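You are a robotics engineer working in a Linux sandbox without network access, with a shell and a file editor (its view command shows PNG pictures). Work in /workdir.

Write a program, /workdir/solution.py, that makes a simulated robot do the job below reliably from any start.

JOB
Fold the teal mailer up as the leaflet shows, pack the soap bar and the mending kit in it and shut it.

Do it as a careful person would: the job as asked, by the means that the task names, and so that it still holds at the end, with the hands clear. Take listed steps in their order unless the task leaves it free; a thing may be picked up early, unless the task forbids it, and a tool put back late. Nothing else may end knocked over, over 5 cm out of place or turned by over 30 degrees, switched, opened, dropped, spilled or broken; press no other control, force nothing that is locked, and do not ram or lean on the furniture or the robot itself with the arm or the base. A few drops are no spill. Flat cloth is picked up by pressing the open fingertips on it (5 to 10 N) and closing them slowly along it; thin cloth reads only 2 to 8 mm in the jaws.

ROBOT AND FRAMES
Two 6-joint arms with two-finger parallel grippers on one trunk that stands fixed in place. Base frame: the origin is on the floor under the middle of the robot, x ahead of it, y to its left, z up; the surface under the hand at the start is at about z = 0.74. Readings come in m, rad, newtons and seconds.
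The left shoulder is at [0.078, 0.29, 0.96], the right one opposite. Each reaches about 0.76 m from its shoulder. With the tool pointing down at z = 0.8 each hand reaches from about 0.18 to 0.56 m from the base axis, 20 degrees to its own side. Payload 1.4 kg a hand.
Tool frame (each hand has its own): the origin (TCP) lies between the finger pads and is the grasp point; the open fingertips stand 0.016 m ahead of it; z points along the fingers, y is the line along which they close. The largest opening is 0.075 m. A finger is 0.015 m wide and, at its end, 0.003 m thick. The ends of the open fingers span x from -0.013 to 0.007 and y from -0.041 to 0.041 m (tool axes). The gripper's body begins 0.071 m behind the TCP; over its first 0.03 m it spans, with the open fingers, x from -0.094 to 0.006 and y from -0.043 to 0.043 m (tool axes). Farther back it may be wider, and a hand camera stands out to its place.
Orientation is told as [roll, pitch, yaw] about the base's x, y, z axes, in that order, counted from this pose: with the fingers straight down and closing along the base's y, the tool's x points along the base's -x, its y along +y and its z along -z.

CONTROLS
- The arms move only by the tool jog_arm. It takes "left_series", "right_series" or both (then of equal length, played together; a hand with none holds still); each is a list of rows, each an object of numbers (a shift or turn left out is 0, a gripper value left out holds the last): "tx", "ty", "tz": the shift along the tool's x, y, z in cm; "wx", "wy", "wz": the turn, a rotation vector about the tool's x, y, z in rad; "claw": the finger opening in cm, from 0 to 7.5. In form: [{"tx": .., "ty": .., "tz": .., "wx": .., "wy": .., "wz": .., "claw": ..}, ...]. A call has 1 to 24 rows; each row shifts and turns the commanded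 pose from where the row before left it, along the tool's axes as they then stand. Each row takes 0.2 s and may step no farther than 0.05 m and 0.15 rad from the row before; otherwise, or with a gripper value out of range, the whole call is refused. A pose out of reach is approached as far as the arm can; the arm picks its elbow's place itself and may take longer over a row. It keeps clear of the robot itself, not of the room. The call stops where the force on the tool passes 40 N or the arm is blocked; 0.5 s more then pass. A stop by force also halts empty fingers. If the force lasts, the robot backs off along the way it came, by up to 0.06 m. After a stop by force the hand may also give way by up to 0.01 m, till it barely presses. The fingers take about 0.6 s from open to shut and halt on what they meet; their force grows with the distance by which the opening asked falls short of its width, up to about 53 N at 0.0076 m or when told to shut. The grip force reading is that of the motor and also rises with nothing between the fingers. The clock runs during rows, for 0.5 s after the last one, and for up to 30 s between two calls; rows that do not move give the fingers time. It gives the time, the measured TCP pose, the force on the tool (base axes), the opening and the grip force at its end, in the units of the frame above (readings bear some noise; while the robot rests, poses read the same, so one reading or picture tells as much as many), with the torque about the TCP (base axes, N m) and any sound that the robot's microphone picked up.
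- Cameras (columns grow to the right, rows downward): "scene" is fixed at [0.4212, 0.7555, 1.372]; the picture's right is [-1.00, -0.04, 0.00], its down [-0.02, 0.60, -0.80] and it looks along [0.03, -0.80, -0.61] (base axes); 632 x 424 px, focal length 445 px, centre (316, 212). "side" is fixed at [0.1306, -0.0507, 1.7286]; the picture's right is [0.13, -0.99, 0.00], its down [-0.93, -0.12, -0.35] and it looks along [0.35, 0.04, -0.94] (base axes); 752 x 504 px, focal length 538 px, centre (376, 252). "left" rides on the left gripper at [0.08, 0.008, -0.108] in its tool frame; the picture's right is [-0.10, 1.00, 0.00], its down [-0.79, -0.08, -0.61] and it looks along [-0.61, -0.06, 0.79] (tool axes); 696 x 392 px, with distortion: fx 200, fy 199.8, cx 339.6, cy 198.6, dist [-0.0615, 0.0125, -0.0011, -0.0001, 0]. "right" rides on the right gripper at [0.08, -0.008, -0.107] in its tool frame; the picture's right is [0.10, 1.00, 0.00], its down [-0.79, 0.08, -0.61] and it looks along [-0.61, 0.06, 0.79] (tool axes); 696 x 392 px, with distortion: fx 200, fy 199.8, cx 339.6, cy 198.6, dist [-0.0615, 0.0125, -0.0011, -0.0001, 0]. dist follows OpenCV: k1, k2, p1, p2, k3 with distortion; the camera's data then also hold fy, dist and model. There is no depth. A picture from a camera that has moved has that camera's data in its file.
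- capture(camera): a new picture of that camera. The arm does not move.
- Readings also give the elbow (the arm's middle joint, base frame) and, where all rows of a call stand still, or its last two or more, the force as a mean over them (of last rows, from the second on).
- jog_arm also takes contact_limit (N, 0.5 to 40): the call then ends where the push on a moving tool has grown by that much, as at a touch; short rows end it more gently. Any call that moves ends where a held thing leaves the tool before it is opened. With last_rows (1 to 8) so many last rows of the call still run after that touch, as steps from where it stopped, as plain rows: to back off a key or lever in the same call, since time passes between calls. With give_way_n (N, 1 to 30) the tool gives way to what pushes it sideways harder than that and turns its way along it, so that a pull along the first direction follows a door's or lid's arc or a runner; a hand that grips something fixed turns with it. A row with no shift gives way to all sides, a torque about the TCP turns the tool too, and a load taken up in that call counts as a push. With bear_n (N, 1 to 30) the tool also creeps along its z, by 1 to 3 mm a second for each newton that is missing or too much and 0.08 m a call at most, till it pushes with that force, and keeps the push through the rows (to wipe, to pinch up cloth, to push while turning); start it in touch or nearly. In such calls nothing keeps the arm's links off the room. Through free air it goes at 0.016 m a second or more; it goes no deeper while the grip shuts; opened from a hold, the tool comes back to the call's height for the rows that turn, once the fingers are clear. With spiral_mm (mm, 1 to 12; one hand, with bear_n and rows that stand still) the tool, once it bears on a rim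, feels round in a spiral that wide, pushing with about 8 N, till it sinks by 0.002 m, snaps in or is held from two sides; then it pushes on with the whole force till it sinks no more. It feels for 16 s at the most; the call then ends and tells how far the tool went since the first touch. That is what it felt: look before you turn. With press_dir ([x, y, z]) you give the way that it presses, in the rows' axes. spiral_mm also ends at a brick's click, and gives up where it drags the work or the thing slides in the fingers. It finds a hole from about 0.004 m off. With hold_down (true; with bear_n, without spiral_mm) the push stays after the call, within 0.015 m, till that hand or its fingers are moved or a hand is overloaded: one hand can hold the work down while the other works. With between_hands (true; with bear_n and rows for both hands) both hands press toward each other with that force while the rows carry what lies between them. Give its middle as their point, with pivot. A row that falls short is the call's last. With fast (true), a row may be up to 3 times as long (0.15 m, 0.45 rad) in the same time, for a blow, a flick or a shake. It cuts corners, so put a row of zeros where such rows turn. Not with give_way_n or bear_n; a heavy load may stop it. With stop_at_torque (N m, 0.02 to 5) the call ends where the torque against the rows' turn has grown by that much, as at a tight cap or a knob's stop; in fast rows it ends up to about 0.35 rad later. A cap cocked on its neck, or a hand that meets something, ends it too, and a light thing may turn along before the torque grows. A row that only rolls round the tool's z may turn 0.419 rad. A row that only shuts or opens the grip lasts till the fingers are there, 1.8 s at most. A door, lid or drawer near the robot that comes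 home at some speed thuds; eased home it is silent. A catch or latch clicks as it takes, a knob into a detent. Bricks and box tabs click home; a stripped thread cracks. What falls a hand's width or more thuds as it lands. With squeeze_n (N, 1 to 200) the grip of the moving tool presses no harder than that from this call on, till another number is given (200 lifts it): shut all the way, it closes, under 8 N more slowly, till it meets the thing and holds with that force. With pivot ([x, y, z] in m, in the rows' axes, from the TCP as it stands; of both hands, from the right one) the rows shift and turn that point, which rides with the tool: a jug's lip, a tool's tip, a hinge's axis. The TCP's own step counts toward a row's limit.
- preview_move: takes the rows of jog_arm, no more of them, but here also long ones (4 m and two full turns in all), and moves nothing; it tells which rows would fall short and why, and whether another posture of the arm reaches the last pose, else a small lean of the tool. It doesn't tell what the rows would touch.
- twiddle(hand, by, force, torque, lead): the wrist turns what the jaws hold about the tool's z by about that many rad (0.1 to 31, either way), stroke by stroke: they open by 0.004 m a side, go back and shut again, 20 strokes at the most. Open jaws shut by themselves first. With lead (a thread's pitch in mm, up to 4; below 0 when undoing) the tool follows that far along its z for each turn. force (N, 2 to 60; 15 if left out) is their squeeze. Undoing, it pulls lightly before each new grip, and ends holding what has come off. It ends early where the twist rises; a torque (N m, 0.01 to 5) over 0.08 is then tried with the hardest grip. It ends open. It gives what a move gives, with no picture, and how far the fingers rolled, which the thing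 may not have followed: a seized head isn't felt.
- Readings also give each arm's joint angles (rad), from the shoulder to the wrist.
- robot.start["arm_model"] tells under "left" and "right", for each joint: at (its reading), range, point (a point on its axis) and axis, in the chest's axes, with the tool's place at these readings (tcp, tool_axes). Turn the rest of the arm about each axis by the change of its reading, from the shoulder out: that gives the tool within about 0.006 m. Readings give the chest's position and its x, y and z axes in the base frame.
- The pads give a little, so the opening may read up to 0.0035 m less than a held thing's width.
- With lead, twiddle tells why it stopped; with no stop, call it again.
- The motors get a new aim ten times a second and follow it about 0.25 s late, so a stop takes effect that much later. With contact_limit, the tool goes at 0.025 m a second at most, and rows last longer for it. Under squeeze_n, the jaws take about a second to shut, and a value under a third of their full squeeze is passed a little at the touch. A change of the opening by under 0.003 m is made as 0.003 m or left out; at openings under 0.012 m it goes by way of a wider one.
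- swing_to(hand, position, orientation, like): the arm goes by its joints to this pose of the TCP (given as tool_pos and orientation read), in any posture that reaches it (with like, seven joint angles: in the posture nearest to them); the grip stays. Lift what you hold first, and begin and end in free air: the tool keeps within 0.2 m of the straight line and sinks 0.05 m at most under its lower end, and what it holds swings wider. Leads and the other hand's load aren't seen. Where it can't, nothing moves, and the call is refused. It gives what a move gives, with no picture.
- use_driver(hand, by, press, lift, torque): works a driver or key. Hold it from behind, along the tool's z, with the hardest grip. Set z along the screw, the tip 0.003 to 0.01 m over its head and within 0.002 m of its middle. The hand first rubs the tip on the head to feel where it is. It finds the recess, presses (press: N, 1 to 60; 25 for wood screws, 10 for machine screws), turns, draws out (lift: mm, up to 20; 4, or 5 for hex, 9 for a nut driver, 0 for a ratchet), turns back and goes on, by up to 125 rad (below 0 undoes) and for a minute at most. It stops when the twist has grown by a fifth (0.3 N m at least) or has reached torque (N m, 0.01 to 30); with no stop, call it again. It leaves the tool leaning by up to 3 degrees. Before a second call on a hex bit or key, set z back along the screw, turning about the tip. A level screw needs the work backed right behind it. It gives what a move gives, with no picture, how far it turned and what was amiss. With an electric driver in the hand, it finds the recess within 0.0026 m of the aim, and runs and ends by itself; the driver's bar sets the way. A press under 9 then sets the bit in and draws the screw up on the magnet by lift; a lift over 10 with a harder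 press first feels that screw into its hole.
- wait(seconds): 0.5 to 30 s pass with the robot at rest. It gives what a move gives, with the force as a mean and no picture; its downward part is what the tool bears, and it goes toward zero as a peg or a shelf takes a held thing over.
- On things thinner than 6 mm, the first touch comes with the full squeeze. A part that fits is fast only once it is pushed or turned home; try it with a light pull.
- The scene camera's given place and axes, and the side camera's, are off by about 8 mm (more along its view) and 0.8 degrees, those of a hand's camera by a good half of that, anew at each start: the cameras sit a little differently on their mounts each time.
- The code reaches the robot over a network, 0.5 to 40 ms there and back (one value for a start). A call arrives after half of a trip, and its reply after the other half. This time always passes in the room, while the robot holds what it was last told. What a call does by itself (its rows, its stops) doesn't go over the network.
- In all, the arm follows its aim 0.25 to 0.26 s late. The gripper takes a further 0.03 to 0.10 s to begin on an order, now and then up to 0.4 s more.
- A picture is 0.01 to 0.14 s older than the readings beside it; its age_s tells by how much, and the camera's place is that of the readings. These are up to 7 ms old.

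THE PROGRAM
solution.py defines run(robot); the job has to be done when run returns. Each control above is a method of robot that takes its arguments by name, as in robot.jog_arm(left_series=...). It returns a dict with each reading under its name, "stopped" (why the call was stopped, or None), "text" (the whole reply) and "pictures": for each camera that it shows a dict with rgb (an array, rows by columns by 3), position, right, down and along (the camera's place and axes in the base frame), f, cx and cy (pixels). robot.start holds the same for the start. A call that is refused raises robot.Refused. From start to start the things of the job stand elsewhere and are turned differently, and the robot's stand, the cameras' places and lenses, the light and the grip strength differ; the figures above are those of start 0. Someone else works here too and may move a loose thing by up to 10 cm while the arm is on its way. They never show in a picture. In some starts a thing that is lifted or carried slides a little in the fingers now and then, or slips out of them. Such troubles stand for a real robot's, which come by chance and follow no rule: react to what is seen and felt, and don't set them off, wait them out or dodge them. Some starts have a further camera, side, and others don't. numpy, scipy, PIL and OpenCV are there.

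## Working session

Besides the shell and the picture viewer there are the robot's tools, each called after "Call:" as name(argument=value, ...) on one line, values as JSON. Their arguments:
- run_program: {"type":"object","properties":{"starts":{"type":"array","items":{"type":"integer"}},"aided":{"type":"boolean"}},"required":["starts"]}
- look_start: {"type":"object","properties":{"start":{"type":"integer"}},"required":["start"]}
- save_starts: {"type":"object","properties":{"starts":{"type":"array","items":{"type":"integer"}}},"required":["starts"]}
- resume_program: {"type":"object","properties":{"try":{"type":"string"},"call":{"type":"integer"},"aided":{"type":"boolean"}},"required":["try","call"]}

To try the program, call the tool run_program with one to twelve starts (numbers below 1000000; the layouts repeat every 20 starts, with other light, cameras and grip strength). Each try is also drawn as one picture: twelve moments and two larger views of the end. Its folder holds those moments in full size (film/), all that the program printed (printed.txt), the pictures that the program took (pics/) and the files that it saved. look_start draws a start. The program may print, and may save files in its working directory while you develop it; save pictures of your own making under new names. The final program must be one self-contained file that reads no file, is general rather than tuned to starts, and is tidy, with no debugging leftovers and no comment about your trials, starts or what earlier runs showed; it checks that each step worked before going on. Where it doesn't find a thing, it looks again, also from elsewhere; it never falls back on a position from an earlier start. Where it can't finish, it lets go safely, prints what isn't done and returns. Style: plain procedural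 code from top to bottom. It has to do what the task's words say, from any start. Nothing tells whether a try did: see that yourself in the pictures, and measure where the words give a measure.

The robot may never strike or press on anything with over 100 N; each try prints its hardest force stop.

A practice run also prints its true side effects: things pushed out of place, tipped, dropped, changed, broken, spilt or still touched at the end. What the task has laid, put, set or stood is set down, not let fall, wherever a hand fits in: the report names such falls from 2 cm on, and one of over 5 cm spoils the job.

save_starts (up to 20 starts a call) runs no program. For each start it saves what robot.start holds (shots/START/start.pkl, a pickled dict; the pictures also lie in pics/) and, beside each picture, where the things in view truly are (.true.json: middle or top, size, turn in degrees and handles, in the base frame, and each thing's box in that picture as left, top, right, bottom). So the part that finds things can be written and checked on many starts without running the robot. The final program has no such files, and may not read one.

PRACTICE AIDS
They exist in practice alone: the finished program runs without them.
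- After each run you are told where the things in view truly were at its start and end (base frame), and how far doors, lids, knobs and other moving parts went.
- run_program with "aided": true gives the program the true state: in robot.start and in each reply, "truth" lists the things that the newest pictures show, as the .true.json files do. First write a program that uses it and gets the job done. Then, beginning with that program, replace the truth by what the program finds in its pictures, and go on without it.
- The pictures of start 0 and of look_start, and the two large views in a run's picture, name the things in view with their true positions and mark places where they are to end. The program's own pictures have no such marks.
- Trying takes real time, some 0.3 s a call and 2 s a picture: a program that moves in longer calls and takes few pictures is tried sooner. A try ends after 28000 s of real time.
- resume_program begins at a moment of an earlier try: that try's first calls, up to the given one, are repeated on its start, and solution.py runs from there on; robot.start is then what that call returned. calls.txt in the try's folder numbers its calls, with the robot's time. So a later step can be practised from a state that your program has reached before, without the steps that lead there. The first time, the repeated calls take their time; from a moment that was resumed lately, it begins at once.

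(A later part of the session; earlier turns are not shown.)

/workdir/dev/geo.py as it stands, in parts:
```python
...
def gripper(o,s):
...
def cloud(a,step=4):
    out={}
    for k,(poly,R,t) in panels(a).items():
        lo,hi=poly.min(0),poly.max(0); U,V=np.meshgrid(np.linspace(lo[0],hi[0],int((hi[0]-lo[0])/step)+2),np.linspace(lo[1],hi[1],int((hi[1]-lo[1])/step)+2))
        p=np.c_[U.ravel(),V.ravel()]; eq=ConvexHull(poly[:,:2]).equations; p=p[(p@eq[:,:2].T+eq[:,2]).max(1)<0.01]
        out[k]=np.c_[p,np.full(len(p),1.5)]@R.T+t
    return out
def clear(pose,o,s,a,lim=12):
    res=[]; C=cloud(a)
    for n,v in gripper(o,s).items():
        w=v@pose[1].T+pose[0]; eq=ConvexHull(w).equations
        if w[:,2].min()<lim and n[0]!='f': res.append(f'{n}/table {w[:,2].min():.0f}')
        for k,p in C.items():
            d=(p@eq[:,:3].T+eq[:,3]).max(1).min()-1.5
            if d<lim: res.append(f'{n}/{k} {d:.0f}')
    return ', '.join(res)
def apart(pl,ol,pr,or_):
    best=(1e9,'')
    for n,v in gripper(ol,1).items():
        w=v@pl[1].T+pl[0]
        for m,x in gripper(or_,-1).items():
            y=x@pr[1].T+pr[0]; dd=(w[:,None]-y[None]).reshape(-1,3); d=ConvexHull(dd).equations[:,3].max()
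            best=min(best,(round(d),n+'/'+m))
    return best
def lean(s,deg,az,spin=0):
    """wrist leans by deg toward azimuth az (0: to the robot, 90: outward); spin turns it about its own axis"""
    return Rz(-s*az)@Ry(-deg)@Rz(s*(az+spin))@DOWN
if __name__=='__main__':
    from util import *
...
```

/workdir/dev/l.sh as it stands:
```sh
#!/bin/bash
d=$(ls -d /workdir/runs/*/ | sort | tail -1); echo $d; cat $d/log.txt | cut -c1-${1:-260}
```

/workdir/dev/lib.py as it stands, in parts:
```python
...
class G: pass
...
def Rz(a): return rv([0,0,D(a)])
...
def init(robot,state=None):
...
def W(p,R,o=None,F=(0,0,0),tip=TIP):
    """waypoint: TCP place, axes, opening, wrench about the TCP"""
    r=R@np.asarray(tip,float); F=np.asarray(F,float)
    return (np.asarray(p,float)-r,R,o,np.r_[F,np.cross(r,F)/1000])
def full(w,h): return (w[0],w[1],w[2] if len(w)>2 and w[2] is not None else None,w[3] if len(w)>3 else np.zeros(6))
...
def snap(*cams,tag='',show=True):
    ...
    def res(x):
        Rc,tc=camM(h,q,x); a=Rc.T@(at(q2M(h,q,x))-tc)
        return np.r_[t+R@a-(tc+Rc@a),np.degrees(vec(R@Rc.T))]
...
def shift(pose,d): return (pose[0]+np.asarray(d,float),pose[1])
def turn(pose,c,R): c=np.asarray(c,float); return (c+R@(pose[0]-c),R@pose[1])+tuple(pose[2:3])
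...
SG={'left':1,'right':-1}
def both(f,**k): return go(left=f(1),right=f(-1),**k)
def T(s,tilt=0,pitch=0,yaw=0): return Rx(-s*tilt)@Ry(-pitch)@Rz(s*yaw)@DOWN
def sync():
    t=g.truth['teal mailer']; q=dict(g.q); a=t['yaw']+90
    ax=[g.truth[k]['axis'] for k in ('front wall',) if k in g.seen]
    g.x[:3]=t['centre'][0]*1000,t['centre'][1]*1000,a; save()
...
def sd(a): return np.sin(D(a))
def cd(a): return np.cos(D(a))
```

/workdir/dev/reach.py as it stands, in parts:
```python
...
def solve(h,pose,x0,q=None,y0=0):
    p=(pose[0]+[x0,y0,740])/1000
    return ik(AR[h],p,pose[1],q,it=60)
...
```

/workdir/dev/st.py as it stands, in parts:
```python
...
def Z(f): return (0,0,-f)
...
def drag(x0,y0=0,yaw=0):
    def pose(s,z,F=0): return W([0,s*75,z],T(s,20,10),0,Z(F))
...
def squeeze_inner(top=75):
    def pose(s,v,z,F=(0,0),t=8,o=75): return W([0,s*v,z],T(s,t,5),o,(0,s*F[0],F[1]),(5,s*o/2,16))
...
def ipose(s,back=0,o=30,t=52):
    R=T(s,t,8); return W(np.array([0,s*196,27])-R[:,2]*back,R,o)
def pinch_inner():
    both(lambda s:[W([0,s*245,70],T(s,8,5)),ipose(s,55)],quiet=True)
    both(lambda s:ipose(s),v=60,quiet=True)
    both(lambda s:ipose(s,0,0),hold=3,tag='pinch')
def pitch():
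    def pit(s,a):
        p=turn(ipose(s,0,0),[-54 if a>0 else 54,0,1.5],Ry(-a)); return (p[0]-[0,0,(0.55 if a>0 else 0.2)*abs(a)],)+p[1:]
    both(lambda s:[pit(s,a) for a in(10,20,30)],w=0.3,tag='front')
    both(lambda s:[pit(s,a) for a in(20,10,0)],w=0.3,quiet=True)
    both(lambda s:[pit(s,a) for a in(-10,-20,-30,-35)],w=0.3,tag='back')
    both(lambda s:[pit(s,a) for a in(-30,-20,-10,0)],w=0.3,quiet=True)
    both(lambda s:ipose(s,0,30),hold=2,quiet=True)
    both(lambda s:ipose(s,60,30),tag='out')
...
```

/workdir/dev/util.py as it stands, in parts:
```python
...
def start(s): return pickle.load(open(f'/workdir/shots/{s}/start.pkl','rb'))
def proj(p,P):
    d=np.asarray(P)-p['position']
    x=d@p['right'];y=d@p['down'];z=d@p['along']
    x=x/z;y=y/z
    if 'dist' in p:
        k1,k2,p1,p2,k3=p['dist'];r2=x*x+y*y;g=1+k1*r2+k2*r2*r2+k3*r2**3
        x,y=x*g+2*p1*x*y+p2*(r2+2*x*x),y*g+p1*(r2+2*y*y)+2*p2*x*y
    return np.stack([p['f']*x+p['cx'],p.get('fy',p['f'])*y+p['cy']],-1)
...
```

Call:
resume_program(try="024_start0", call=29, aided=true)

```text
start 0: the program ran to its end; ended at 70 s after 13 calls; force stops 0; side effects: none; picture: runs/025_start0/film.png
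truly, at the start (base frame, m): teal mailer middle [0.369, -0.019, 0.741], turned -100.0 degrees; soap bar middle [0.449, 0.33, 0.749], turned 41.0 degrees; teal mailer inside top [0.373, -0.02, 0.743], turned -100.0 degrees; mending kit middle [0.491, -0.334, 0.749], turned -180.0 degrees; teal mailer right outer wall middle [0.347, -0.137, 0.741], turned to -0.0 degrees (shut 90.0, open 0.0); teal mailer right front ear middle [0.266, -0.111, 0.741], turned to -0.0 degrees (shut 90.0, open 0.0); teal mailer right wall top middle [0.341, -0.171, 0.741], turned to 0.0 degrees (shut 90.0, open 0.0); teal mailer right inner wall middle [0.335, -0.205, 0.741], turned to 0.0 degrees (shut 90.0, open 0.0); teal mailer left front ear middle [0.306, 0.103, 0.741], turned to -0.0 degrees (shut 90.0, open 0.0); teal mailer right back ear middle [0.432, -0.141, 0.741], turned to 0.0 degrees (shut 90.0, open 0.0); teal mailer front wall middle [0.285, -0.004, 0.741], turned to 0.0 degrees (shut 90.0, open 0.0); teal mailer left wall top middle [0.397, 0.133, 0.741], turned to 0.0 degrees (shut 90.0, open 0.0); teal mailer left outer wall middle [0.391, 0.099, 0.741], turned to -0.0 degrees (shut 90.0, open 0.0); teal mailer left inner wall middle [0.403, 0.167, 0.741], turned to 0.0 degrees (shut 90.0, open 0.0); teal mailer back wall middle [0.453, -0.035, 0.741], turned to -0.0 degrees (shut 90.0, open 0.0); teal mailer right lid wing middle [0.518, -0.148, 0.741], turned to 0.0 degrees (shut 90.0, open 0.0)
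truly, at the end (base frame, m): teal mailer middle [0.378, -0.002, 0.745], turned -95.0 degrees; soap bar middle [0.449, 0.33, 0.749], turned 41.0 degrees; teal mailer inside top [0.382, -0.002, 0.746], turned -95.0 degrees; mending kit middle [0.491, -0.334, 0.749], turned -180.0 degrees; teal mailer front wall middle [0.293, 0.005, 0.753], turned to 5.6 degrees (shut 90.0, open 0.0); teal mailer right front ear middle [0.285, -0.104, 0.753], turned to 0.1 degrees (shut 90.0, open 0.0); teal mailer left lid wing middle [0.554, 0.084, 0.756], turned to 0.2 degrees (shut 90.0, open 0.0); teal mailer right outer wall middle [0.368, -0.122, 0.745], turned to 0.8 degrees (shut 90.0, open 0.0); teal mailer right wall top middle [0.365, -0.156, 0.747], turned to 19.6 degrees (shut 90.0, open 0.0); teal mailer left back ear middle [0.47, 0.099, 0.745], turned to 0.1 degrees (shut 90.0, open 0.0); teal mailer back wall middle [0.463, -0.009, 0.745], turned to 10.7 degrees (shut 90.0, open 0.0); teal mailer right back ear middle [0.452, -0.117, 0.745], turned to 0.3 degrees (shut 90.0, open 0.0); teal mailer right inner wall middle [0.363, -0.188, 0.76], turned to 3.1 degrees (shut 90.0, open 0.0); teal mailer left front ear middle [0.303, 0.113, 0.753], turned to 0.1 degrees (shut 90.0, open 0.0); teal mailer left inner wall middle [0.394, 0.183, 0.761], turned to 3.2 degrees (shut 90.0, open 0.0); teal mailer left wall top middle [0.39, 0.152, 0.747], turned to 21.6 degrees (shut 90.0, open 0.0)
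truly, parts that move: teal mailer right outer wall turns from 90 (shut) to 0 (open) degrees: -0 at the start, -12.5 to 7.5 on the way, 0.8 at the end; teal mailer right front ear turns from 90 (shut) to 0 (open) degrees: -0 at the start, -0 to 0.1 on the way, 0.1 at the end; teal mailer right wall top turns from 90 (shut) to 0 (open) degrees: 0 at the start, 0 to 44.2 on the way, 19.6 at the end; teal mailer right inner wall turns from 90 (shut) to 0 (open) degrees: 0 at the start, 0 to 15.4 on the way, 3.1 at the end; teal mailer left front ear turns from 90 (shut) to 0 (open) degrees: -0 at the start, -0 to 0.1 on the way, 0.1 at the end; teal mailer right back ear turns from 90 (shut) to 0 (open) degrees: 0 at the start, 0 to 0.3 on the way, 0.3 at the end; teal mailer front wall turns from 90 (shut) to 0 (open) degrees: 0 at the start, 0 to 5.6 on the way, 5.6 at the end; teal mailer left wall top turns from 90 (shut) to 0 (open) degrees: 0 at the start, 0 to 47.9 on the way, 21.6 at the end
```

```bash
cd /workdir; dev/l.sh 210
```

```text
/workdir/runs/025_start0/
#32 pinch L-3,193,27 e-3,-4,0 F-1,1,-1 o2.1 R-4,-193,28 e-4,3,1 F0,0,-1 o2.1 | Lt=27 Li=9 Rt=25 Ri=10 | b 2,2,2 y-1 t0
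#33 front L-20,193,48 e0,-3,14 F2,-3,-5 o2.3 R-22,-192,45 e-2,4,11 F3,5,-7 o2.1 | Lo=-12 Lt=34 Li=13 Ro=-12 Rt=32 Ri=14 F~-11 B~30 B+lid~30 | b -10,3,41 y-1 t30
#35 back L30,193,56 e5,-3,10 F-1,0,-3 o2.1 R29,-192,59 e4,4,13 F-2,0,-3 o2.1 | Lo=-4 Lt=30 Li=8 Ro=-4 Rt=29 Ri=10 F~42 B~-3 | b 20,3,38 y0 t37
#38 out L-6,243,64 e2,0,1 F0,0,0 o30.1 R-7,-243,65 e2,0,1 F0,0,0 o30.1 | Lt=22 Li=3 Rt=20 Ri=3 F~10 B~6 B+lid~7 | b 4,3,5 y-1 t4
#42 hold L175,164,18 e0,4,6 F1,-1,0 R-30,-39,15 e0,1,12 F5,4,-10 | F=6 B=11 Lt=22 Li=3 Rt=20 Ri=3 B+lid~7 | b 0,0,5 y0 t3 right hand out of reach, approached as far as the arm can: row 8 (row 8: the arm would m
right hand out of reach, approached as far as the arm can: row 8 (row 8: the arm would meet the robot's body; short by 0.006 m and 0.0 rad)
```

View /workdir/v/m0.png

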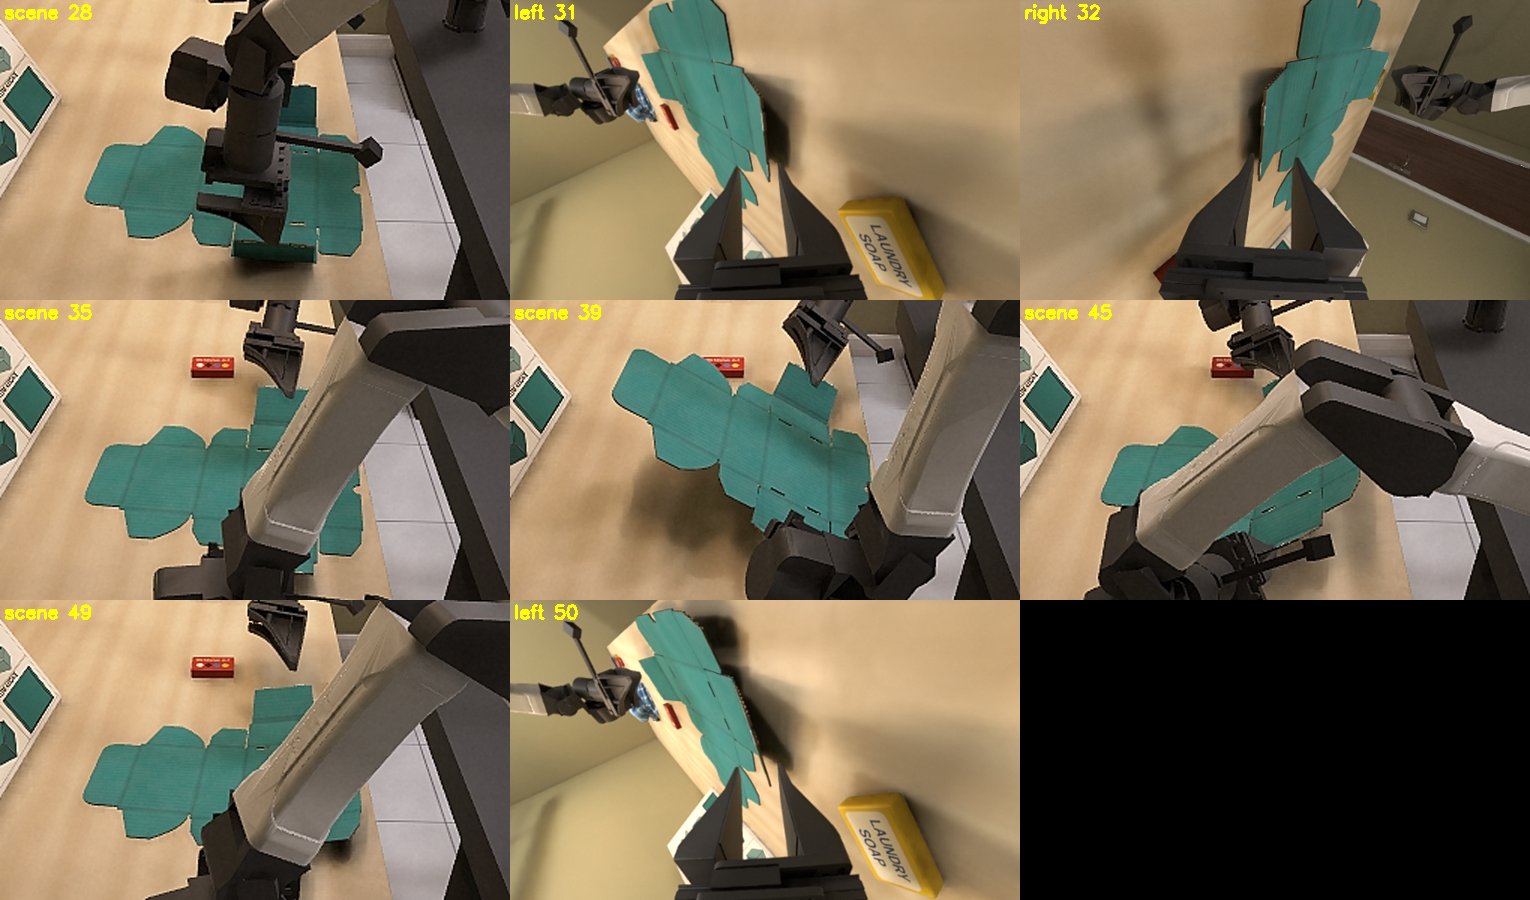

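```bash
cd /workdir; cat > solution.py <<'E'
import sys; sys.path.insert(0,'/workdir/dev')
from st import *
def run(robot):
    init(robot,('008_start0',12))
    rng=np.random.default_rng(0); out=[]
    go(left=W([100,330,250],T(1,0,10),0),right=W([0,-130,120],T(-1,20,10),0),quiet=True)
    h='right'; a=fk(g.A[h],g.q[h])
    while len(out)<260:
        p=np.array([rng.uniform(200,400),rng.uniform(-280,40),740+rng.uniform(0,120)])
        R=lean(-1,rng.uniform(10,70),rng.uniform(-20,110),rng.uniform(-110,110)); pose=P(p,R)
        q,e=ik(g.A[h],pose[0]/1000,R,g.q[h],80)
        if e>1e-3 or q[2]<D(125): continue
        rows=[];c=a
        for t in np.linspace(0,1,7)[1:]:
            b=fk(g.A[h],g.q[h]+(q-g.q[h])*t); d=c[1].T@(b[0]-c[0])*100; w=vec(c[1].T@b[1]); c=b
            rows.append({k:float(x) for k,x in zip(('tx','ty','tz','wx','wy','wz'),np.r_[d,w])})
        r=robot.preview_move(right_series=rows); out.append((q,r['text']))
    pickle.dump((g.A,out),open('prev.pkl','wb'))
E
```

```text
(no output)
```

Call:
resume_program(try="008_start0", call=12)

```text
start 0: the program ran to its end; ended at 12 s after 0 calls; force stops 0; side effects: none; picture: runs/026_start0/film.png
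truly, at the start (base frame, m): teal mailer middle [0.369, -0.019, 0.741], turned -100.0 degrees; soap bar middle [0.449, 0.33, 0.749], turned 41.0 degrees; teal mailer inside top [0.373, -0.02, 0.743], turned -100.0 degrees; mending kit middle [0.491, -0.334, 0.749], turned -180.0 degrees; teal mailer right outer wall middle [0.347, -0.137, 0.741], turned to -0.0 degrees (shut 90.0, open 0.0); teal mailer right front ear middle [0.266, -0.111, 0.741], turned to -0.0 degrees (shut 90.0, open 0.0); teal mailer right wall top middle [0.341, -0.171, 0.741], turned to 0.0 degrees (shut 90.0, open 0.0); teal mailer right inner wall middle [0.335, -0.205, 0.741], turned to 0.0 degrees (shut 90.0, open 0.0); teal mailer left front ear middle [0.306, 0.103, 0.741], turned to -0.0 degrees (shut 90.0, open 0.0); teal mailer right back ear middle [0.432, -0.141, 0.741], turned to 0.0 degrees (shut 90.0, open 0.0); teal mailer front wall middle [0.285, -0.004, 0.741], turned to 0.0 degrees (shut 90.0, open 0.0); teal mailer left wall top middle [0.397, 0.133, 0.741], turned to 0.0 degrees (shut 90.0, open 0.0); teal mailer left outer wall middle [0.391, 0.099, 0.741], turned to -0.0 degrees (shut 90.0, open 0.0); teal mailer left inner wall middle [0.403, 0.167, 0.741], turned to 0.0 degrees (shut 90.0, open 0.0); teal mailer back wall middle [0.453, -0.035, 0.741], turned to -0.0 degrees (shut 90.0, open 0.0); teal mailer right lid wing middle [0.518, -0.148, 0.741], turned to 0.0 degrees (shut 90.0, open 0.0)
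truly, at the end (base frame, m): teal mailer middle [0.369, -0.019, 0.741], turned -100.0 degrees; soap bar middle [0.449, 0.33, 0.749], turned 41.0 degrees; teal mailer inside top [0.373, -0.02, 0.743], turned -100.0 degrees; mending kit middle [0.491, -0.334, 0.749], turned -180.0 degrees; teal mailer right wall top middle [0.341, -0.171, 0.741], turned to 0.0 degrees (shut 90.0, open 0.0); teal mailer right inner wall middle [0.335, -0.205, 0.741], turned to 0.0 degrees (shut 90.0, open 0.0); teal mailer left inner wall middle [0.403, 0.167, 0.741], turned to 0.0 degrees (shut 90.0, open 0.0); teal mailer left wall top middle [0.397, 0.133, 0.741], turned to 0.0 degrees (shut 90.0, open 0.0); teal mailer right outer wall middle [0.347, -0.137, 0.741], turned to -0.0 degrees (shut 90.0, open 0.0); teal mailer left outer wall middle [0.391, 0.099, 0.741], turned to -0.0 degrees (shut 90.0, open 0.0); teal mailer right back ear middle [0.432, -0.141, 0.741], turned to 0.0 degrees (shut 90.0, open 0.0); teal mailer left back ear middle [0.471, 0.073, 0.741], turned to 0.0 degrees (shut 90.0, open 0.0); teal mailer right front ear middle [0.266, -0.111, 0.741], turned to -0.0 degrees (shut 90.0, open 0.0); teal mailer left front ear middle [0.306, 0.103, 0.741], turned to -0.0 degrees (shut 90.0, open 0.0); teal mailer left lid wing middle [0.554, 0.049, 0.741], turned to 0.0 degrees (shut 90.0, open 0.0); teal mailer right lid wing middle [0.518, -0.148, 0.741], turned to 0.0 degrees (shut 90.0, open 0.0)
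truly, parts that move: teal mailer right outer wall turns from 90 (shut) to 0 (open) degrees: -0 at the start, -0 to -0 on the way, -0 at the end; teal mailer right front ear turns from 90 (shut) to 0 (open) degrees: -0 at the start, -0 to -0 on the way, -0 at the end; teal mailer right wall top turns from 90 (shut) to 0 (open) degrees: 0 at the start, 0 to 0 on the way, 0 at the end; teal mailer right inner wall turns from 90 (shut) to 0 (open) degrees: 0 at the start, 0 to 0 on the way, 0 at the end; teal mailer left front ear turns from 90 (shut) to 0 (open) degrees: -0 at the start, -0 to -0 on the way, -0 at the end; teal mailer right back ear turns from 90 (shut) to 0 (open) degrees: 0 at the start, 0 to 0 on the way, 0 at the end; teal mailer front wall turns from 90 (shut) to 0 (open) degrees: 0 at the start, 0 to 0 on the way, 0 at the end; teal mailer left wall top turns from 90 (shut) to 0 (open) degrees: 0 at the start, 0 to 0 on the way, 0 at the end
```

```bash
cd /workdir/dev; python3 - <<'E'
from geo import *
import glob,collections,re
A,out=pickle.load(open(sorted(glob.glob('/workdir/runs/*/prev.pkl'))[-1],'rb'))
print(collections.Counter(re.sub(r'[\d.]+','#',t)[:150] for q,t in out).most_common(6))
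X=[]
for q,t in out:
    p,R,J,pt,_=fk(A['right'],q,True); X.append(np.r_["body" in t,np.degrees(q),pt[3]*1000,pt[4]*1000,(p+R@[.09,0,-.12])*1000,np.hypot(*(pt[3]-pt[0])[:2])*1000])
X=np.array(X); print(A['right']['pt']*1000)
for k,n in enumerate('j1 j2 j3 j4 j5 j6 p4x p4y p4z p5x p5y p5z cx cy cz rad'.split()):
    a=X[X[:,0]==1,k+1]; b=X[X[:,0]==0,k+1]; print(n,np.percentile(a,[0,10,50,90,100]).round(),np.percentile(b,[0,10,50,90,100]).round())
E
```

```text
Traceback (most recent call last):
  File "<stdin>", line 3, in <module>
IndexError: list index out of range
```

```bash
cd /workdir; dev/l.sh; cat runs/026_start0/printed.txt | tail; sed -i 's/W(\[100,330,250\],T(1,0,10),0)/W([60,260,160],T(1,0,10),0)/' solution.py
```

```text
/workdir/runs/026_start0/
UNREACHABLE left 0 0.042287362172860235 [ 4.7 54.8 24.2 87.4 89.7  5.7]
```

Call:
resume_program(try="008_start0", call=12)

```text
start 0: the program ran to its end; ended at 29 s after 261 calls; force stops 0; side effects: none; picture: runs/027_start0/film.png
truly, at the start (base frame, m): teal mailer middle [0.369, -0.019, 0.741], turned -100.0 degrees; soap bar middle [0.449, 0.33, 0.749], turned 41.0 degrees; teal mailer inside top [0.373, -0.02, 0.743], turned -100.0 degrees; mending kit middle [0.491, -0.334, 0.749], turned -180.0 degrees; teal mailer right outer wall middle [0.347, -0.137, 0.741], turned to -0.0 degrees (shut 90.0, open 0.0); teal mailer right front ear middle [0.266, -0.111, 0.741], turned to -0.0 degrees (shut 90.0, open 0.0); teal mailer right wall top middle [0.341, -0.171, 0.741], turned to 0.0 degrees (shut 90.0, open 0.0); teal mailer right inner wall middle [0.335, -0.205, 0.741], turned to 0.0 degrees (shut 90.0, open 0.0); teal mailer left front ear middle [0.306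, 0.103, 0.741], turned to -0.0 degrees (shut 90.0, open 0.0); teal mailer right back ear middle [0.432, -0.141, 0.741], turned to 0.0 degrees (shut 90.0, open 0.0); teal mailer front wall middle [0.285, -0.004, 0.741], turned to 0.0 degrees (shut 90.0, open 0.0); teal mailer left wall top middle [0.397, 0.133, 0.741], turned to 0.0 degrees (shut 90.0, open 0.0); teal mailer left outer wall middle [0.391, 0.099, 0.741], turned to -0.0 degrees (shut 90.0, open 0.0); teal mailer left inner wall middle [0.403, 0.167, 0.741], turned to 0.0 degrees (shut 90.0, open 0.0); teal mailer back wall middle [0.453, -0.035, 0.741], turned to -0.0 degrees (shut 90.0, open 0.0); teal mailer right lid wing middle [0.518, -0.148, 0.741], turned to 0.0 degrees (shut 90.0, open 0.0)
truly, at the end (base frame, m): teal mailer middle [0.369, -0.019, 0.741], turned -100.0 degrees; soap bar middle [0.449, 0.33, 0.749], turned 41.0 degrees; teal mailer inside top [0.373, -0.02, 0.743], turned -100.0 degrees; mending kit middle [0.491, -0.334, 0.749], turned -180.0 degrees; teal mailer right wall top middle [0.341, -0.171, 0.741], turned to 0.0 degrees (shut 90.0, open 0.0); teal mailer right outer wall middle [0.347, -0.137, 0.741], turned to -0.0 degrees (shut 90.0, open 0.0); teal mailer right inner wall middle [0.335, -0.205, 0.741], turned to 0.0 degrees (shut 90.0, open 0.0); teal mailer right front ear middle [0.266, -0.111, 0.741], turned to -0.0 degrees (shut 90.0, open 0.0); teal mailer right back ear middle [0.432, -0.141, 0.741], turned to 0.0 degrees (shut 90.0, open 0.0); teal mailer left inner wall middle [0.403, 0.167, 0.741], turned to 0.0 degrees (shut 90.0, open 0.0); teal mailer front wall middle [0.285, -0.004, 0.741], turned to 0.0 degrees (shut 90.0, open 0.0); teal mailer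 back wall middle [0.453, -0.035, 0.741], turned to -0.0 degrees (shut 90.0, open 0.0); teal mailer left wall top middle [0.397, 0.133, 0.741], turned to 0.0 degrees (shut 90.0, open 0.0); teal mailer right lid wing middle [0.518, -0.148, 0.741], turned to 0.0 degrees (shut 90.0, open 0.0); teal mailer left outer wall middle [0.391, 0.099, 0.741], turned to -0.0 degrees (shut 90.0, open 0.0); teal mailer left back ear middle [0.471, 0.073, 0.741], turned to 0.0 degrees (shut 90.0, open 0.0)
truly, parts that move: teal mailer right outer wall turns from 90 (shut) to 0 (open) degrees: -0 at the start, -0 to -0 on the way, -0 at the end; teal mailer right front ear turns from 90 (shut) to 0 (open) degrees: -0 at the start, -0 to -0 on the way, -0 at the end; teal mailer right wall top turns from 90 (shut) to 0 (open) degrees: 0 at the start, 0 to 0 on the way, 0 at the end; teal mailer right inner wall turns from 90 (shut) to 0 (open) degrees: 0 at the start, 0 to 0 on the way, 0 at the end; teal mailer left front ear turns from 90 (shut) to 0 (open) degrees: -0 at the start, -0 to -0 on the way, -0 at the end; teal mailer right back ear turns from 90 (shut) to 0 (open) degrees: 0 at the start, 0 to 0 on the way, 0 at the end; teal mailer front wall turns from 90 (shut) to 0 (open) degrees: 0 at the start, 0 to 0 on the way, 0 at the end; teal mailer left wall top turns from 90 (shut) to 0 (open) degrees: 0 at the start, 0 to 0 on the way, 0 at the end
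```

```bash
cd /workdir/dev; ./l.sh; cat > r5.py <<'E'
from geo import *
import glob,collections,re
A,out=pickle.load(open(sorted(glob.glob('/workdir/runs/*/prev.pkl'))[-1],'rb'))
print(collections.Counter(re.sub(r'[\d.]+','#',t)[:150] for q,t in out).most_common(6))
X=[]
for q,t in out:
    p,R,J,pt,_=fk(A['right'],q,True); X.append(np.r_["body" in t,np.degrees(q),pt[3]*1000,pt[4]*1000,(p+R@[.09,0,-.12])*1000,np.hypot(*(pt[3]-pt[0])[:2])*1000])
X=np.array(X); print(A['right']['pt']*1000)
for k,n in enumerate('j1 j2 j3 j4 j5 j6 p4x p4y p4z p5x p5y p5z cx cy cz rad'.split()):
    a=X[X[:,0]==1,k+1]; b=X[X[:,0]==0,k+1]; print(n,np.percentile(a,[0,10,50,90,100]).round(),np.percentile(b,[0,10,50,90,100]).round())
E
python3 r5.py
```

```text
/workdir/runs/027_start0/
[('every row is in reach', 206), ("right hand would fall short: row # (row #: the arm would meet the robot's body; short by # m and # rad; no clear posture reaches the last pose from he", 18), ("right hand would fall short: row #, #, # (row #: the arm would meet the robot's body; short by # m and # rad; no clear posture reaches the last pose f", 15), ("right hand would fall short: row #, # (row #: the arm would meet the robot's body; short by # m and # rad; no clear posture reaches the last pose from", 14), ("right hand would fall short: row #, #, #, # (row #: the arm would meet the robot's body; short by # m and # rad; no clear posture reaches the last pos", 7)]
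[[  59.9 -299.8  919.1]
 [  77.1 -289.5  960. ]
 [ 136.4 -254.1 1214.8]
 [ 352.2 -125.2 1193.8]
 [ 386.5 -104.8 1120. ]
 [ 352.6 -124.6 1084.5]]
j1 [-85. -18.  55.  77.  88.] [-30.  -7.  22.  55.  79.]
j2 [-67.  -1.  16.  37.  52.] [-55. -12.  13.  30.  57.]
j3 [129. 140. 158. 173. 174.] [125. 127. 143. 163. 173.]
j4 [-86. -73. -14.  18.  48.] [-85. -45.   7.  35.  62.]
j5 [ 23.  33. 103. 138. 154.] [ 24.  39.  77. 118. 144.]
j6 [-83. -35.  14.  99. 117.] [-116.  -63.   15.   94.  118.]
p4x [ 68.  93. 156. 214. 315.] [ 91. 168. 239. 332. 369.]
p4y [-430. -330. -177.  -76.  -35.] [-432. -322. -218. -109.  -26.]
p4z [ 879.  923.  982. 1019. 1083.] [ 857.  953. 1021. 1082. 1119.]
p5x [ 68. 114. 192. 282. 324.] [116. 220. 292. 384. 431.]
p5y [-442. -345. -114.  -22.   27.] [-422. -330. -192.  -51.   36.]
p5z [ 829.  889.  941.  981. 1022.] [ 774.  910.  978. 1028. 1054.]
cx [ 59.  87. 135. 166. 234.] [ 74. 141. 209. 305. 380.]
cy [-397. -302. -178.  -24.   81.] [-427. -327. -191.  -36.   91.]
cz [754. 783. 839. 878. 980.] [ 738.  806.  899.  958. 1014.]
rad [ 30. 110. 171. 254. 296.] [ 53. 145. 227. 288. 310.]cat: /workdir/runs/027_start0//log.txt: No such file or directory
```

```bash
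cd /workdir/dev; cat > r6.py <<'E'
from geo import *
import glob
A,out=pickle.load(open(sorted(glob.glob('/workdir/runs/*/prev.pkl'))[-1],'rb'))
im=np.full((700,1400,3),255,np.uint8)
for q,t in out:
    p,R,J,pt,_=fk(A['right'],q,True); bad='body' in t
    pts=np.array([pt[3],pt[4],p+R@[-.045,0,-.15],p+R@[-.045,0,-.08],p+R@[.09,0,-.12]])*1000
    for k,w in enumerate((pts[:4][np.argmin(pts[:4,0])],pts[4])):
        cv2.circle(im,(int(w[0]*1.8)+700*k,int(690-(w[2]-730)*1.8)),4,(0,0,255) if bad else (0,160,0),-1)
for k in (0,700):
    for x in range(50,400,50): cv2.line(im,(int(x*1.8)+k,0),(int(x*1.8)+k,700),(200,200,200)); cv2.putText(im,str(x),(int(x*1.8)+k,15),0,.5,(0,0,0))
    for z in range(750,1100,50): cv2.line(im,(k,int(690-(z-730)*1.8)),(k+700,int(690-(z-730)*1.8)),(200,200,200)); cv2.putText(im,str(z),(k,int(690-(z-730)*1.8)),0,.5,(0,0,0))
cv2.imwrite('../v/t.png',cv2.resize(im,None,fx=.8,fy=.8))
E
python3 r6.py; python3 - <<'E'
import sys; sys.path.insert(0,'/workdir/dev')
from util import *
ims=[]
for s in (3,5,6,7,11,13,15,4):
    st=start(s); p=st['pictures']['scene']; im=p['rgb'].copy()
    for x in (0.6,0.65,0.7):
        q=proj(p,np.array([[x,y,0.74] for y in(-0.35,0.35)])).astype(int); cv2.line(im,tuple(q[0]),tuple(q[1]),(255,0,0),1)
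    ims.append(im[40:400,:380])
cv2.imwrite('/workdir/v/m1.png',np.vstack([np.hstack(ims[:4]),np.hstack(ims[4:])])[...,::-1])
E
```

```text
(no output)
```

View /workdir/v/t.png

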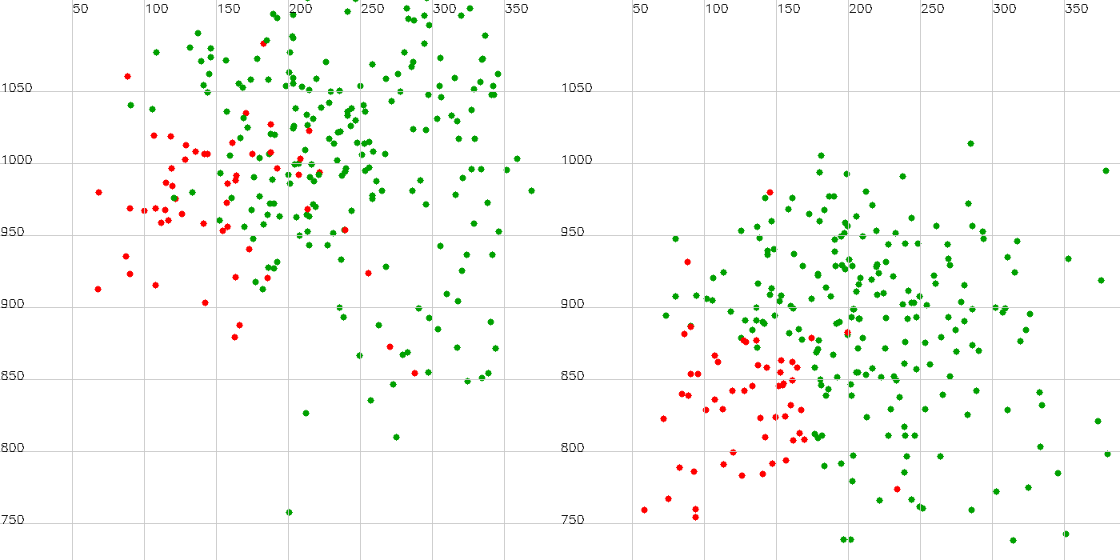

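View /workdir/v/m1.png

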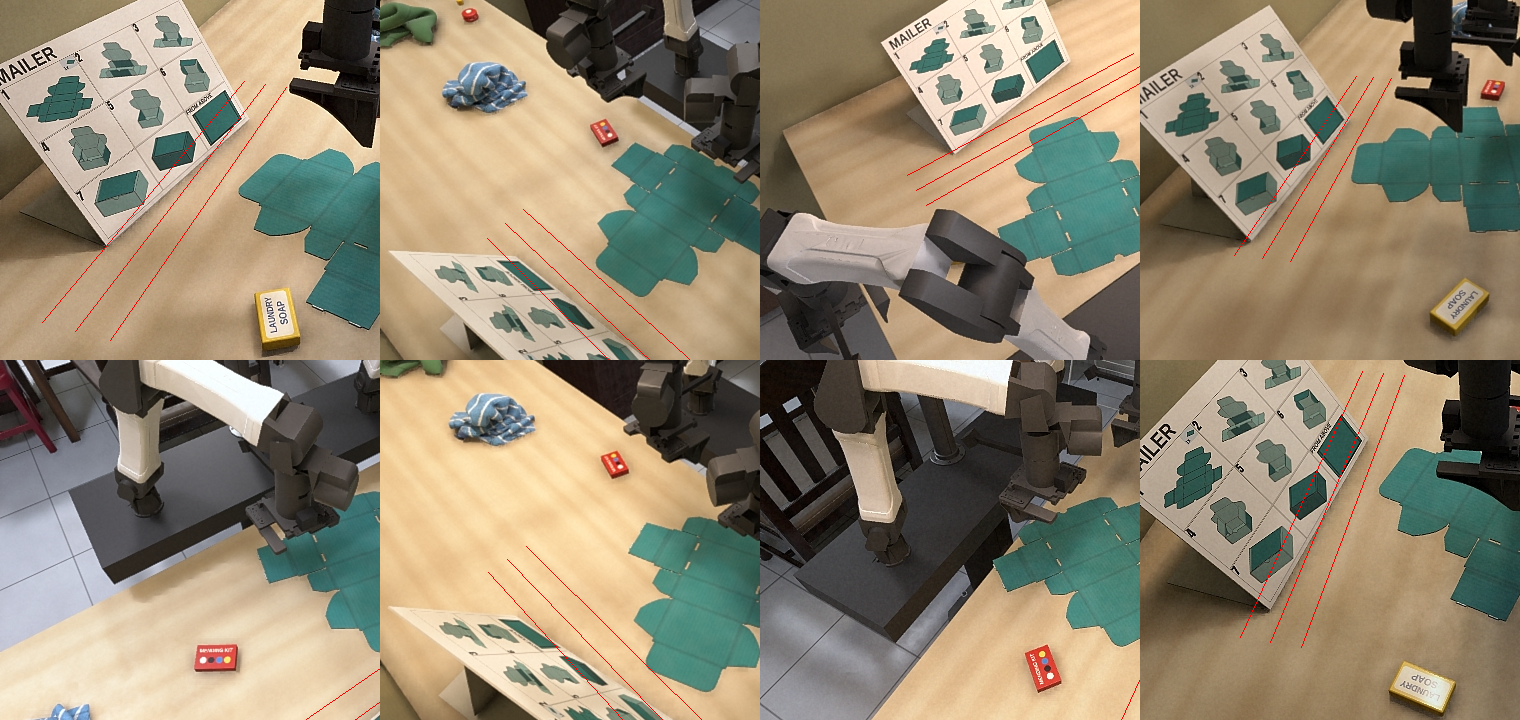

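```bash
cd /workdir/dev; cat >> geo.py <<'E'
E
python3 - <<'E'
s=open('/workdir/dev/geo.py').read()
s=s.replace("if __name__=='__main__':","""def shelf(pose,o,s,x0):
    best=1e9
    for n,v in gripper(o,s).items():
        w=v@pose[1].T+pose[0]; w=np.vstack([w]+[(w[:,None]*t+w[None]*(1-t)).reshape(-1,3) for t in(.25,.5)])
        best=min(best,np.maximum(w[:,0]+x0-155,w[:,2]-122).min())
    return round(best)
def check(h,w,a,x0s=(330,420),other=None,tag='',lim=6):
    from reach import solve
    s=SG[h]; o=w[2] or 0; r=[]
    for x0 in x0s:
        q,e=solve(h,w,x0); sh=shelf(w,o,s,x0)
        r.append(f"{x0}:"+('X' if e>1e-3 else ','.join(f'{x:.0f}' for x in np.degrees(q)[2:]))+(f' SHELF{sh}' if sh<15 else ''))
    ap='' if other is None else apart(*((w,o,other,other[2] or 0) if s>0 else (other,other[2] or 0,w,o)))
    print(tag,*r,'|',clear(w,o,s,a,lim),ap if ap and ap[0]<70 else '')
if __name__=='__main__':""")
s=s.replace("""            if d<lim: res.append(f'{n}/{k} {d:.0f}')
    return ', '.join(res)""","""            if d<lim: m[n[0] if n[0] in 'fg' else n,k]=min(d,m.get((n[0] if n[0] in 'fg' else n,k),99))
    return ', '.join(res+[f'{n}/{k} {d:.0f}' for (n,k),d in m.items()])""").replace("res=[]; C=cloud(a)","res=[]; m={}; C=cloud(a)")
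open('/workdir/dev/geo.py','w').write(s)
E
cat > r4.py <<'E'
from geo import *
A=dict(Lt=21,Li=3,Rt=21,Ri=3,F=11)
for B in (70,80,90): check('right',W([-35,-62,3],Rz(-20)@T(-1,45,5),0),dict(A,B=B),(330,375),tag=f'hold1 B{B}')
hs=W([-5,-140,3],T(-1,35,10),0)
for B,Fa in ((135,11),(80,135)): check('right',hs,dict(A,B=B,F=Fa),tag='holdside')
A['B']=80
for sp in (90,-90):
  for az in (0,25):
    for al,r in ((11,52),(45,50),(90,45),(135,42)):
        p=np.array([-54-r*cd(al),-35,1.5+r*sd(al)])+(6 if al>20 else 7)*np.array([-sd(al),0,-cd(al)])
        check('left',W(p,lean(1,38,az,sp-az),0),dict(A,F=al),(400,430),hs,f'front {sp} {az} {al}')
A['F']=80
for t,p in ((55,0),(55,20)):
  for k,sg in (('Lfe',-1),('Lbe',1)):
    for b in (0,45,90,135):
        r=36; pt=np.array([sg*(59-r*sd(b)),85+r*cd(b),33+r*sd(b)*0.17])+8*np.array([sg*cd(b),sd(b),0])
        check('left',W(pt,T(1,t,p),0),dict(A,**{k:b}),(420,),hs,f'{k} {t} {p} {b}')
E
python3 r4.py
```

```text
hold1 B70 330:154,-45,65,57 SHELF-7 375:144,-36,62,53 | f/base -2 
hold1 B80 330:154,-45,65,57 SHELF-7 375:144,-36,62,53 | f/base -2 
hold1 B90 330:154,-45,65,57 SHELF-7 375:144,-36,62,53 | f/base -2 
holdside 330:139,-6,58,19 420:115,8,58,16 | f/Ro -1, f/Rt 4 
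holdside 330:139,-6,58,19 420:115,8,58,16 | f/Ro -1, f/Rt 4 
front 90 0 11 400:X SHELF4 430:X | f/F -3 (69, 'cam/cam')
front 90 0 45 400:X 430:X | f/F -2 
front 90 0 90 400:X 430:X | f/F 2 
front 90 0 135 400:X 430:X | f/F 4 (61, 'cam/cam')
front 90 25 11 400:141,-25,110,118 SHELF-4 430:137,-25,107,114 | f/F -4 
front 90 25 45 400:139,-18,109,116 SHELF13 430:135,-18,106,112 | f/F -4 
front 90 25 90 400:134,-14,106,111 430:130,-13,104,108 | f/F -1 
front 90 25 135 400:130,-16,104,108 430:124,-14,101,105 | f/F 2 
front -90 0 11 400:105,16,126,-22 SHELF4 430:103,14,125,-27 | f/F -3 (63, 'body/cam')
front -90 0 45 400:104,20,125,-24 430:101,18,124,-29 | f/F -2 (64, 'body/cam')
front -90 0 90 400:101,20,124,-29 430:97,19,123,-34 | f/F 2 (61, 'body/body')
front -90 0 135 400:98,17,123,-34 430:93,17,122,-38 | f/F 4 (43, 'g1/body')
front -90 25 11 400:125,-11,116,-51 SHELF1 430:123,-12,114,-55 | f/F -4 
front -90 25 45 400:124,-6,115,-53 430:121,-7,113,-57 | f/F -4 
front -90 25 90 400:121,-4,113,-57 430:117,-4,111,-61 | f/F -0 
front -90 25 135 400:117,-6,111,-61 430:113,-5,108,-65 | f/F 2 
Lfe 55 0 0 420:120,12,35,9 | f/Lfe -4 
Lfe 55 0 45 420:112,17,35,9 | f/Lfe -2 
Lfe 55 0 90 420:108,15,36,15 | f/Lfe 3, body/Lw 5 
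Lfe 55 0 135 420:110,8,37,22 | f/Lfe 1, g/Lw 5, body/Lw 4 
Lbe 55 0 0 420:74,39,35,6 | f/Lbe -2 
Lbe 55 0 45 420:86,32,35,8 | f/Lbe 0 
Lbe 55 0 90 420:93,24,36,13 | f/Lbe 3, body/Lw 5 
Lbe 55 0 135 420:92,20,37,19 | f/Lbe 0, g/B 4, g/Lbe 5, g/Lw -3, body/Lw -14 
Lfe 55 20 0 420:146,-36,43,33 | f/Lfe -3 
Lfe 55 20 45 420:139,-31,43,33 | f/Lfe 1 
Lfe 55 20 90 420:135,-32,46,38 | f/Lfe 2 
Lfe 55 20 135 420:136,-37,49,43 | f/Lfe 1 
Lbe 55 20 0 420:110,-13,42,31 | f/Lbe -4 
Lbe 55 20 45 420:118,-18,42,32 | f/Lbe -0 
Lbe 55 20 90 420:123,-24,45,36 | f/Lbe 3 
Lbe 55 20 135 420:121,-26,47,41 | f/Lbe 1, g/Lw 2, body/Lw -1 
```

```bash
cd /workdir; python3 - <<'E'
s=open('dev/st.py').read()
a=s.index('def pitch')
s=s[:a]+'''def pitch(fwd=45):
    def pit(s,a,k=1):
        R=T(s,52,8); p=W([0,s*(196-6*k),27+19*k],R,0); c=[-54 if a>0 else 54,0,1.5]
        p=turn(p,c,Ry(-a)); d=np.array([fwd*np.clip((a-10)/15,0,1),0,-0.15*abs(a)])
        return W(at(p)+d,p[1],0,(0,-s*2*k,0))
    both(lambda s:[pit(s,0)]+[pit(s,a) for a in(10,20,25,32)],w=0.3,tag='front'); snap('scene')
    both(lambda s:[pit(s,a) for a in(25,20,10,0)],w=0.3,quiet=True)
    both(lambda s:[pit(s,a) for a in(-10,-20,-30,-38)],w=0.3,tag='back'); snap('scene')
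    both(lambda s:[pit(s,a) for a in(-30,-20,-10,0)]+[pit(s,0,0)],w=0.3,quiet=True)
    both(lambda s:ipose(s,0,30),hold=2,quiet=True)
    both(lambda s:ipose(s,60,30),tag='out')
def one(s,w,**k): return go(**{H[s<0]:w},**k)
def press(s,uv,R,F=8,via=60):
    one(s,[W([*uv,via],R,0),W([*uv,14],R,0)],quiet=True,w=0.8)
    one(s,[W([*uv,3],R,0),W([*uv,3],R,0,Z(F))],v=40,w=0.3,tag='hold')
def unpress(s,dz=50):
    p=des(H[s<0]); one(s,[p[:2],shift(p,[0,0,dz])],v=80,quiet=True)
def lidpush(al,r,v,t,p,off=8): return W(np.array([54+r*cd(al),v,1.5+r*sd(al)])+off*np.array([sd(al),0,-cd(al)]),T(1,t,p),0)
def back_wall():
    go(left=[W([60,240,80],T(1,50,10),0),W([175,190,50],T(1,50,10),0)],right=W([-25,-190,80],T(-1,45,0),0),quiet=True)
    press(-1,(-25,-62),T(-1,45,0))
    go(left=[W([175,160,12],T(1,52,10),0),W([175,150,4],T(1,52,10),0),W([172,115,4],T(1,55,8),0)],v=40,w=0.3,tag='under')
    path=[(17,115,70,58,5),(30,105,68,65,3),(50,90,68,68,0),(72,70,68,68,0)]
    for a in path:
        go(left=lidpush(*a),v=50,w=0.3,tag=f'b{a[0]}')
        if a[0] in(30,72): snap('scene')
    go(left=[lidpush(*a) for a in path[-2:0:-1]],v=30,w=0.3,tag='ease')
    unpress(-1); press(-1,(-5,-138),T(-1,35,5))
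    for a in path[2:]+[(90,55,68,62,0),(115,50,68,55,0),(140,50,68,55,0,0)]:
        go(left=lidpush(*a),v=50,w=0.3,tag=f'b{a[0]}')
    snap('scene')
    go(left=[lidpush(a,50,68,55,0,3) for a in range(125,64,-10)],v=10,tag='ease')
    go(left=W([100,180,90],T(1,50,5),0),quiet=True)
    snap('scene','left','right')
'''
open('dev/st.py','w').write(s)
E
cat > solution.py <<'E'
import sys; sys.path.insert(0,'/workdir/dev')
from st import *
def run(robot):
    init(robot,('008_start0',12))
    drag(335); squeeze_inner()
    pinch_inner(); pitch(); snap('scene',show=False); sync(); back_wall()
E
```

```text
(no output)
```

Call:
resume_program(try="008_start0", call=12, aided=true)

```text
start 0: the program crashed; ended at 63 s after 30 calls; force stops 0; side effects: none; picture: runs/028_start0/film.png
truly, at the start (base frame, m): teal mailer middle [0.369, -0.019, 0.741], turned -100.0 degrees; soap bar middle [0.449, 0.33, 0.749], turned 41.0 degrees; teal mailer inside top [0.373, -0.02, 0.743], turned -100.0 degrees; mending kit middle [0.491, -0.334, 0.749], turned -180.0 degrees; teal mailer right outer wall middle [0.347, -0.137, 0.741], turned to -0.0 degrees (shut 90.0, open 0.0); teal mailer right front ear middle [0.266, -0.111, 0.741], turned to -0.0 degrees (shut 90.0, open 0.0); teal mailer right wall top middle [0.341, -0.171, 0.741], turned to 0.0 degrees (shut 90.0, open 0.0); teal mailer right inner wall middle [0.335, -0.205, 0.741], turned to 0.0 degrees (shut 90.0, open 0.0); teal mailer left front ear middle [0.306, 0.103, 0.741], turned to -0.0 degrees (shut 90.0, open 0.0); teal mailer right back ear middle [0.432, -0.141, 0.741], turned to 0.0 degrees (shut 90.0, open 0.0); teal mailer front wall middle [0.285, -0.004, 0.741],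 turned to 0.0 degrees (shut 90.0, open 0.0); teal mailer left wall top middle [0.397, 0.133, 0.741], turned to 0.0 degrees (shut 90.0, open 0.0); teal mailer left outer wall middle [0.391, 0.099, 0.741], turned to -0.0 degrees (shut 90.0, open 0.0); teal mailer left inner wall middle [0.403, 0.167, 0.741], turned to 0.0 degrees (shut 90.0, open 0.0); teal mailer back wall middle [0.453, -0.035, 0.741], turned to -0.0 degrees (shut 90.0, open 0.0); teal mailer right lid wing middle [0.518, -0.148, 0.741], turned to 0.0 degrees (shut 90.0, open 0.0)
truly, at the end (base frame, m): teal mailer middle [0.349, -0.017, 0.742], turned -93.0 degrees; soap bar middle [0.449, 0.33, 0.749], turned 41.0 degrees; teal mailer inside top [0.353, -0.017, 0.743], turned -93.0 degrees; mending kit middle [0.491, -0.334, 0.749], turned -180.0 degrees; teal mailer right inner wall middle [0.341, -0.205, 0.749], turned to -1.5 degrees (shut 90.0, open 0.0); teal mailer right wall top middle [0.342, -0.172, 0.742], turned to 13.1 degrees (shut 90.0, open 0.0); teal mailer left lid wing middle [0.524, 0.075, 0.742], turned to 0.0 degrees (shut 90.0, open 0.0); teal mailer right outer wall middle [0.344, -0.137, 0.742], turned to -0.0 degrees (shut 90.0, open 0.0); teal mailer right front ear middle [0.26, -0.122, 0.742], turned to 0.0 degrees (shut 90.0, open 0.0); teal mailer left back ear middle [0.439, 0.087, 0.742], turned to 0.0 degrees (shut 90.0, open 0.0); teal mailer right back ear middle [0.428, -0.13, 0.742], turned to 0.0 degrees (shut 90.0, open 0.0); teal mailer left inner wall middle [0.358, 0.171, 0.748], turned to -1.3 degrees (shut 90.0, open 0.0); teal mailer left wall top middle [0.357, 0.137, 0.742], turned to 11.6 degrees (shut 90.0, open 0.0); teal mailer left outer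 wall middle [0.355, 0.103, 0.742], turned to -0.0 degrees (shut 90.0, open 0.0); teal mailer lid middle [0.519, -0.025, 0.741], turned to 0.0 degrees (shut 90.0, open 0.0); teal mailer tuck flap middle [0.599, -0.029, 0.742], turned to -0.0 degrees (shut 90.0, open 0.0)
truly, parts that move: teal mailer right outer wall turns from 90 (shut) to 0 (open) degrees: -0 at the start, -0 to 7.2 on the way, -0 at the end; teal mailer right front ear turns from 90 (shut) to 0 (open) degrees: -0 at the start, -0 to -0 on the way, 0 at the end; teal mailer right wall top turns from 90 (shut) to 0 (open) degrees: 0 at the start, 0 to 30.6 on the way, 13.1 at the end; teal mailer right inner wall turns from 90 (shut) to 0 (open) degrees: 0 at the start, -1.6 to 14.8 on the way, -1.5 at the end; teal mailer left front ear turns from 90 (shut) to 0 (open) degrees: -0 at the start, -0 to -0 on the way, 0 at the end; teal mailer right back ear turns from 90 (shut) to 0 (open) degrees: 0 at the start, 0 to 0 on the way, 0 at the end; teal mailer front wall turns from 90 (shut) to 0 (open) degrees: 0 at the start, 0 to 0 on the way, 0 at the end; teal mailer left wall top turns from 90 (shut) to 0 (open) degrees: 0 at the start, 0 to 33.7 on the way, 11.6 at the end
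Traceback (most recent call last):
  File "solution.py", line 6, in run
    pinch_inner(); pitch(); snap('scene',show=False); sync(); back_wall()
                                                              ~~~~~~~~~^^
  File "/workdir/dev/st.py", line 57, in back_wall
    press(-1,(-25,-62),T(-1,45,0))
    ~~~~~^^^^^^^^^^^^^^^^^^^^^^^^^
  File "/workdir/dev/st.py", line 50, in press
    one(s,[W([*uv,via],R,0),W([*uv,14],R,0)],quiet=True,w=0.8)
    ~~~^^^^^^^^^^^^^^^^^^^^^^^^^^^^^^^^^^^^^^^^^^^^^^^^^^^^^^^
TypeError: one() got multiple values for argument 'w'
```

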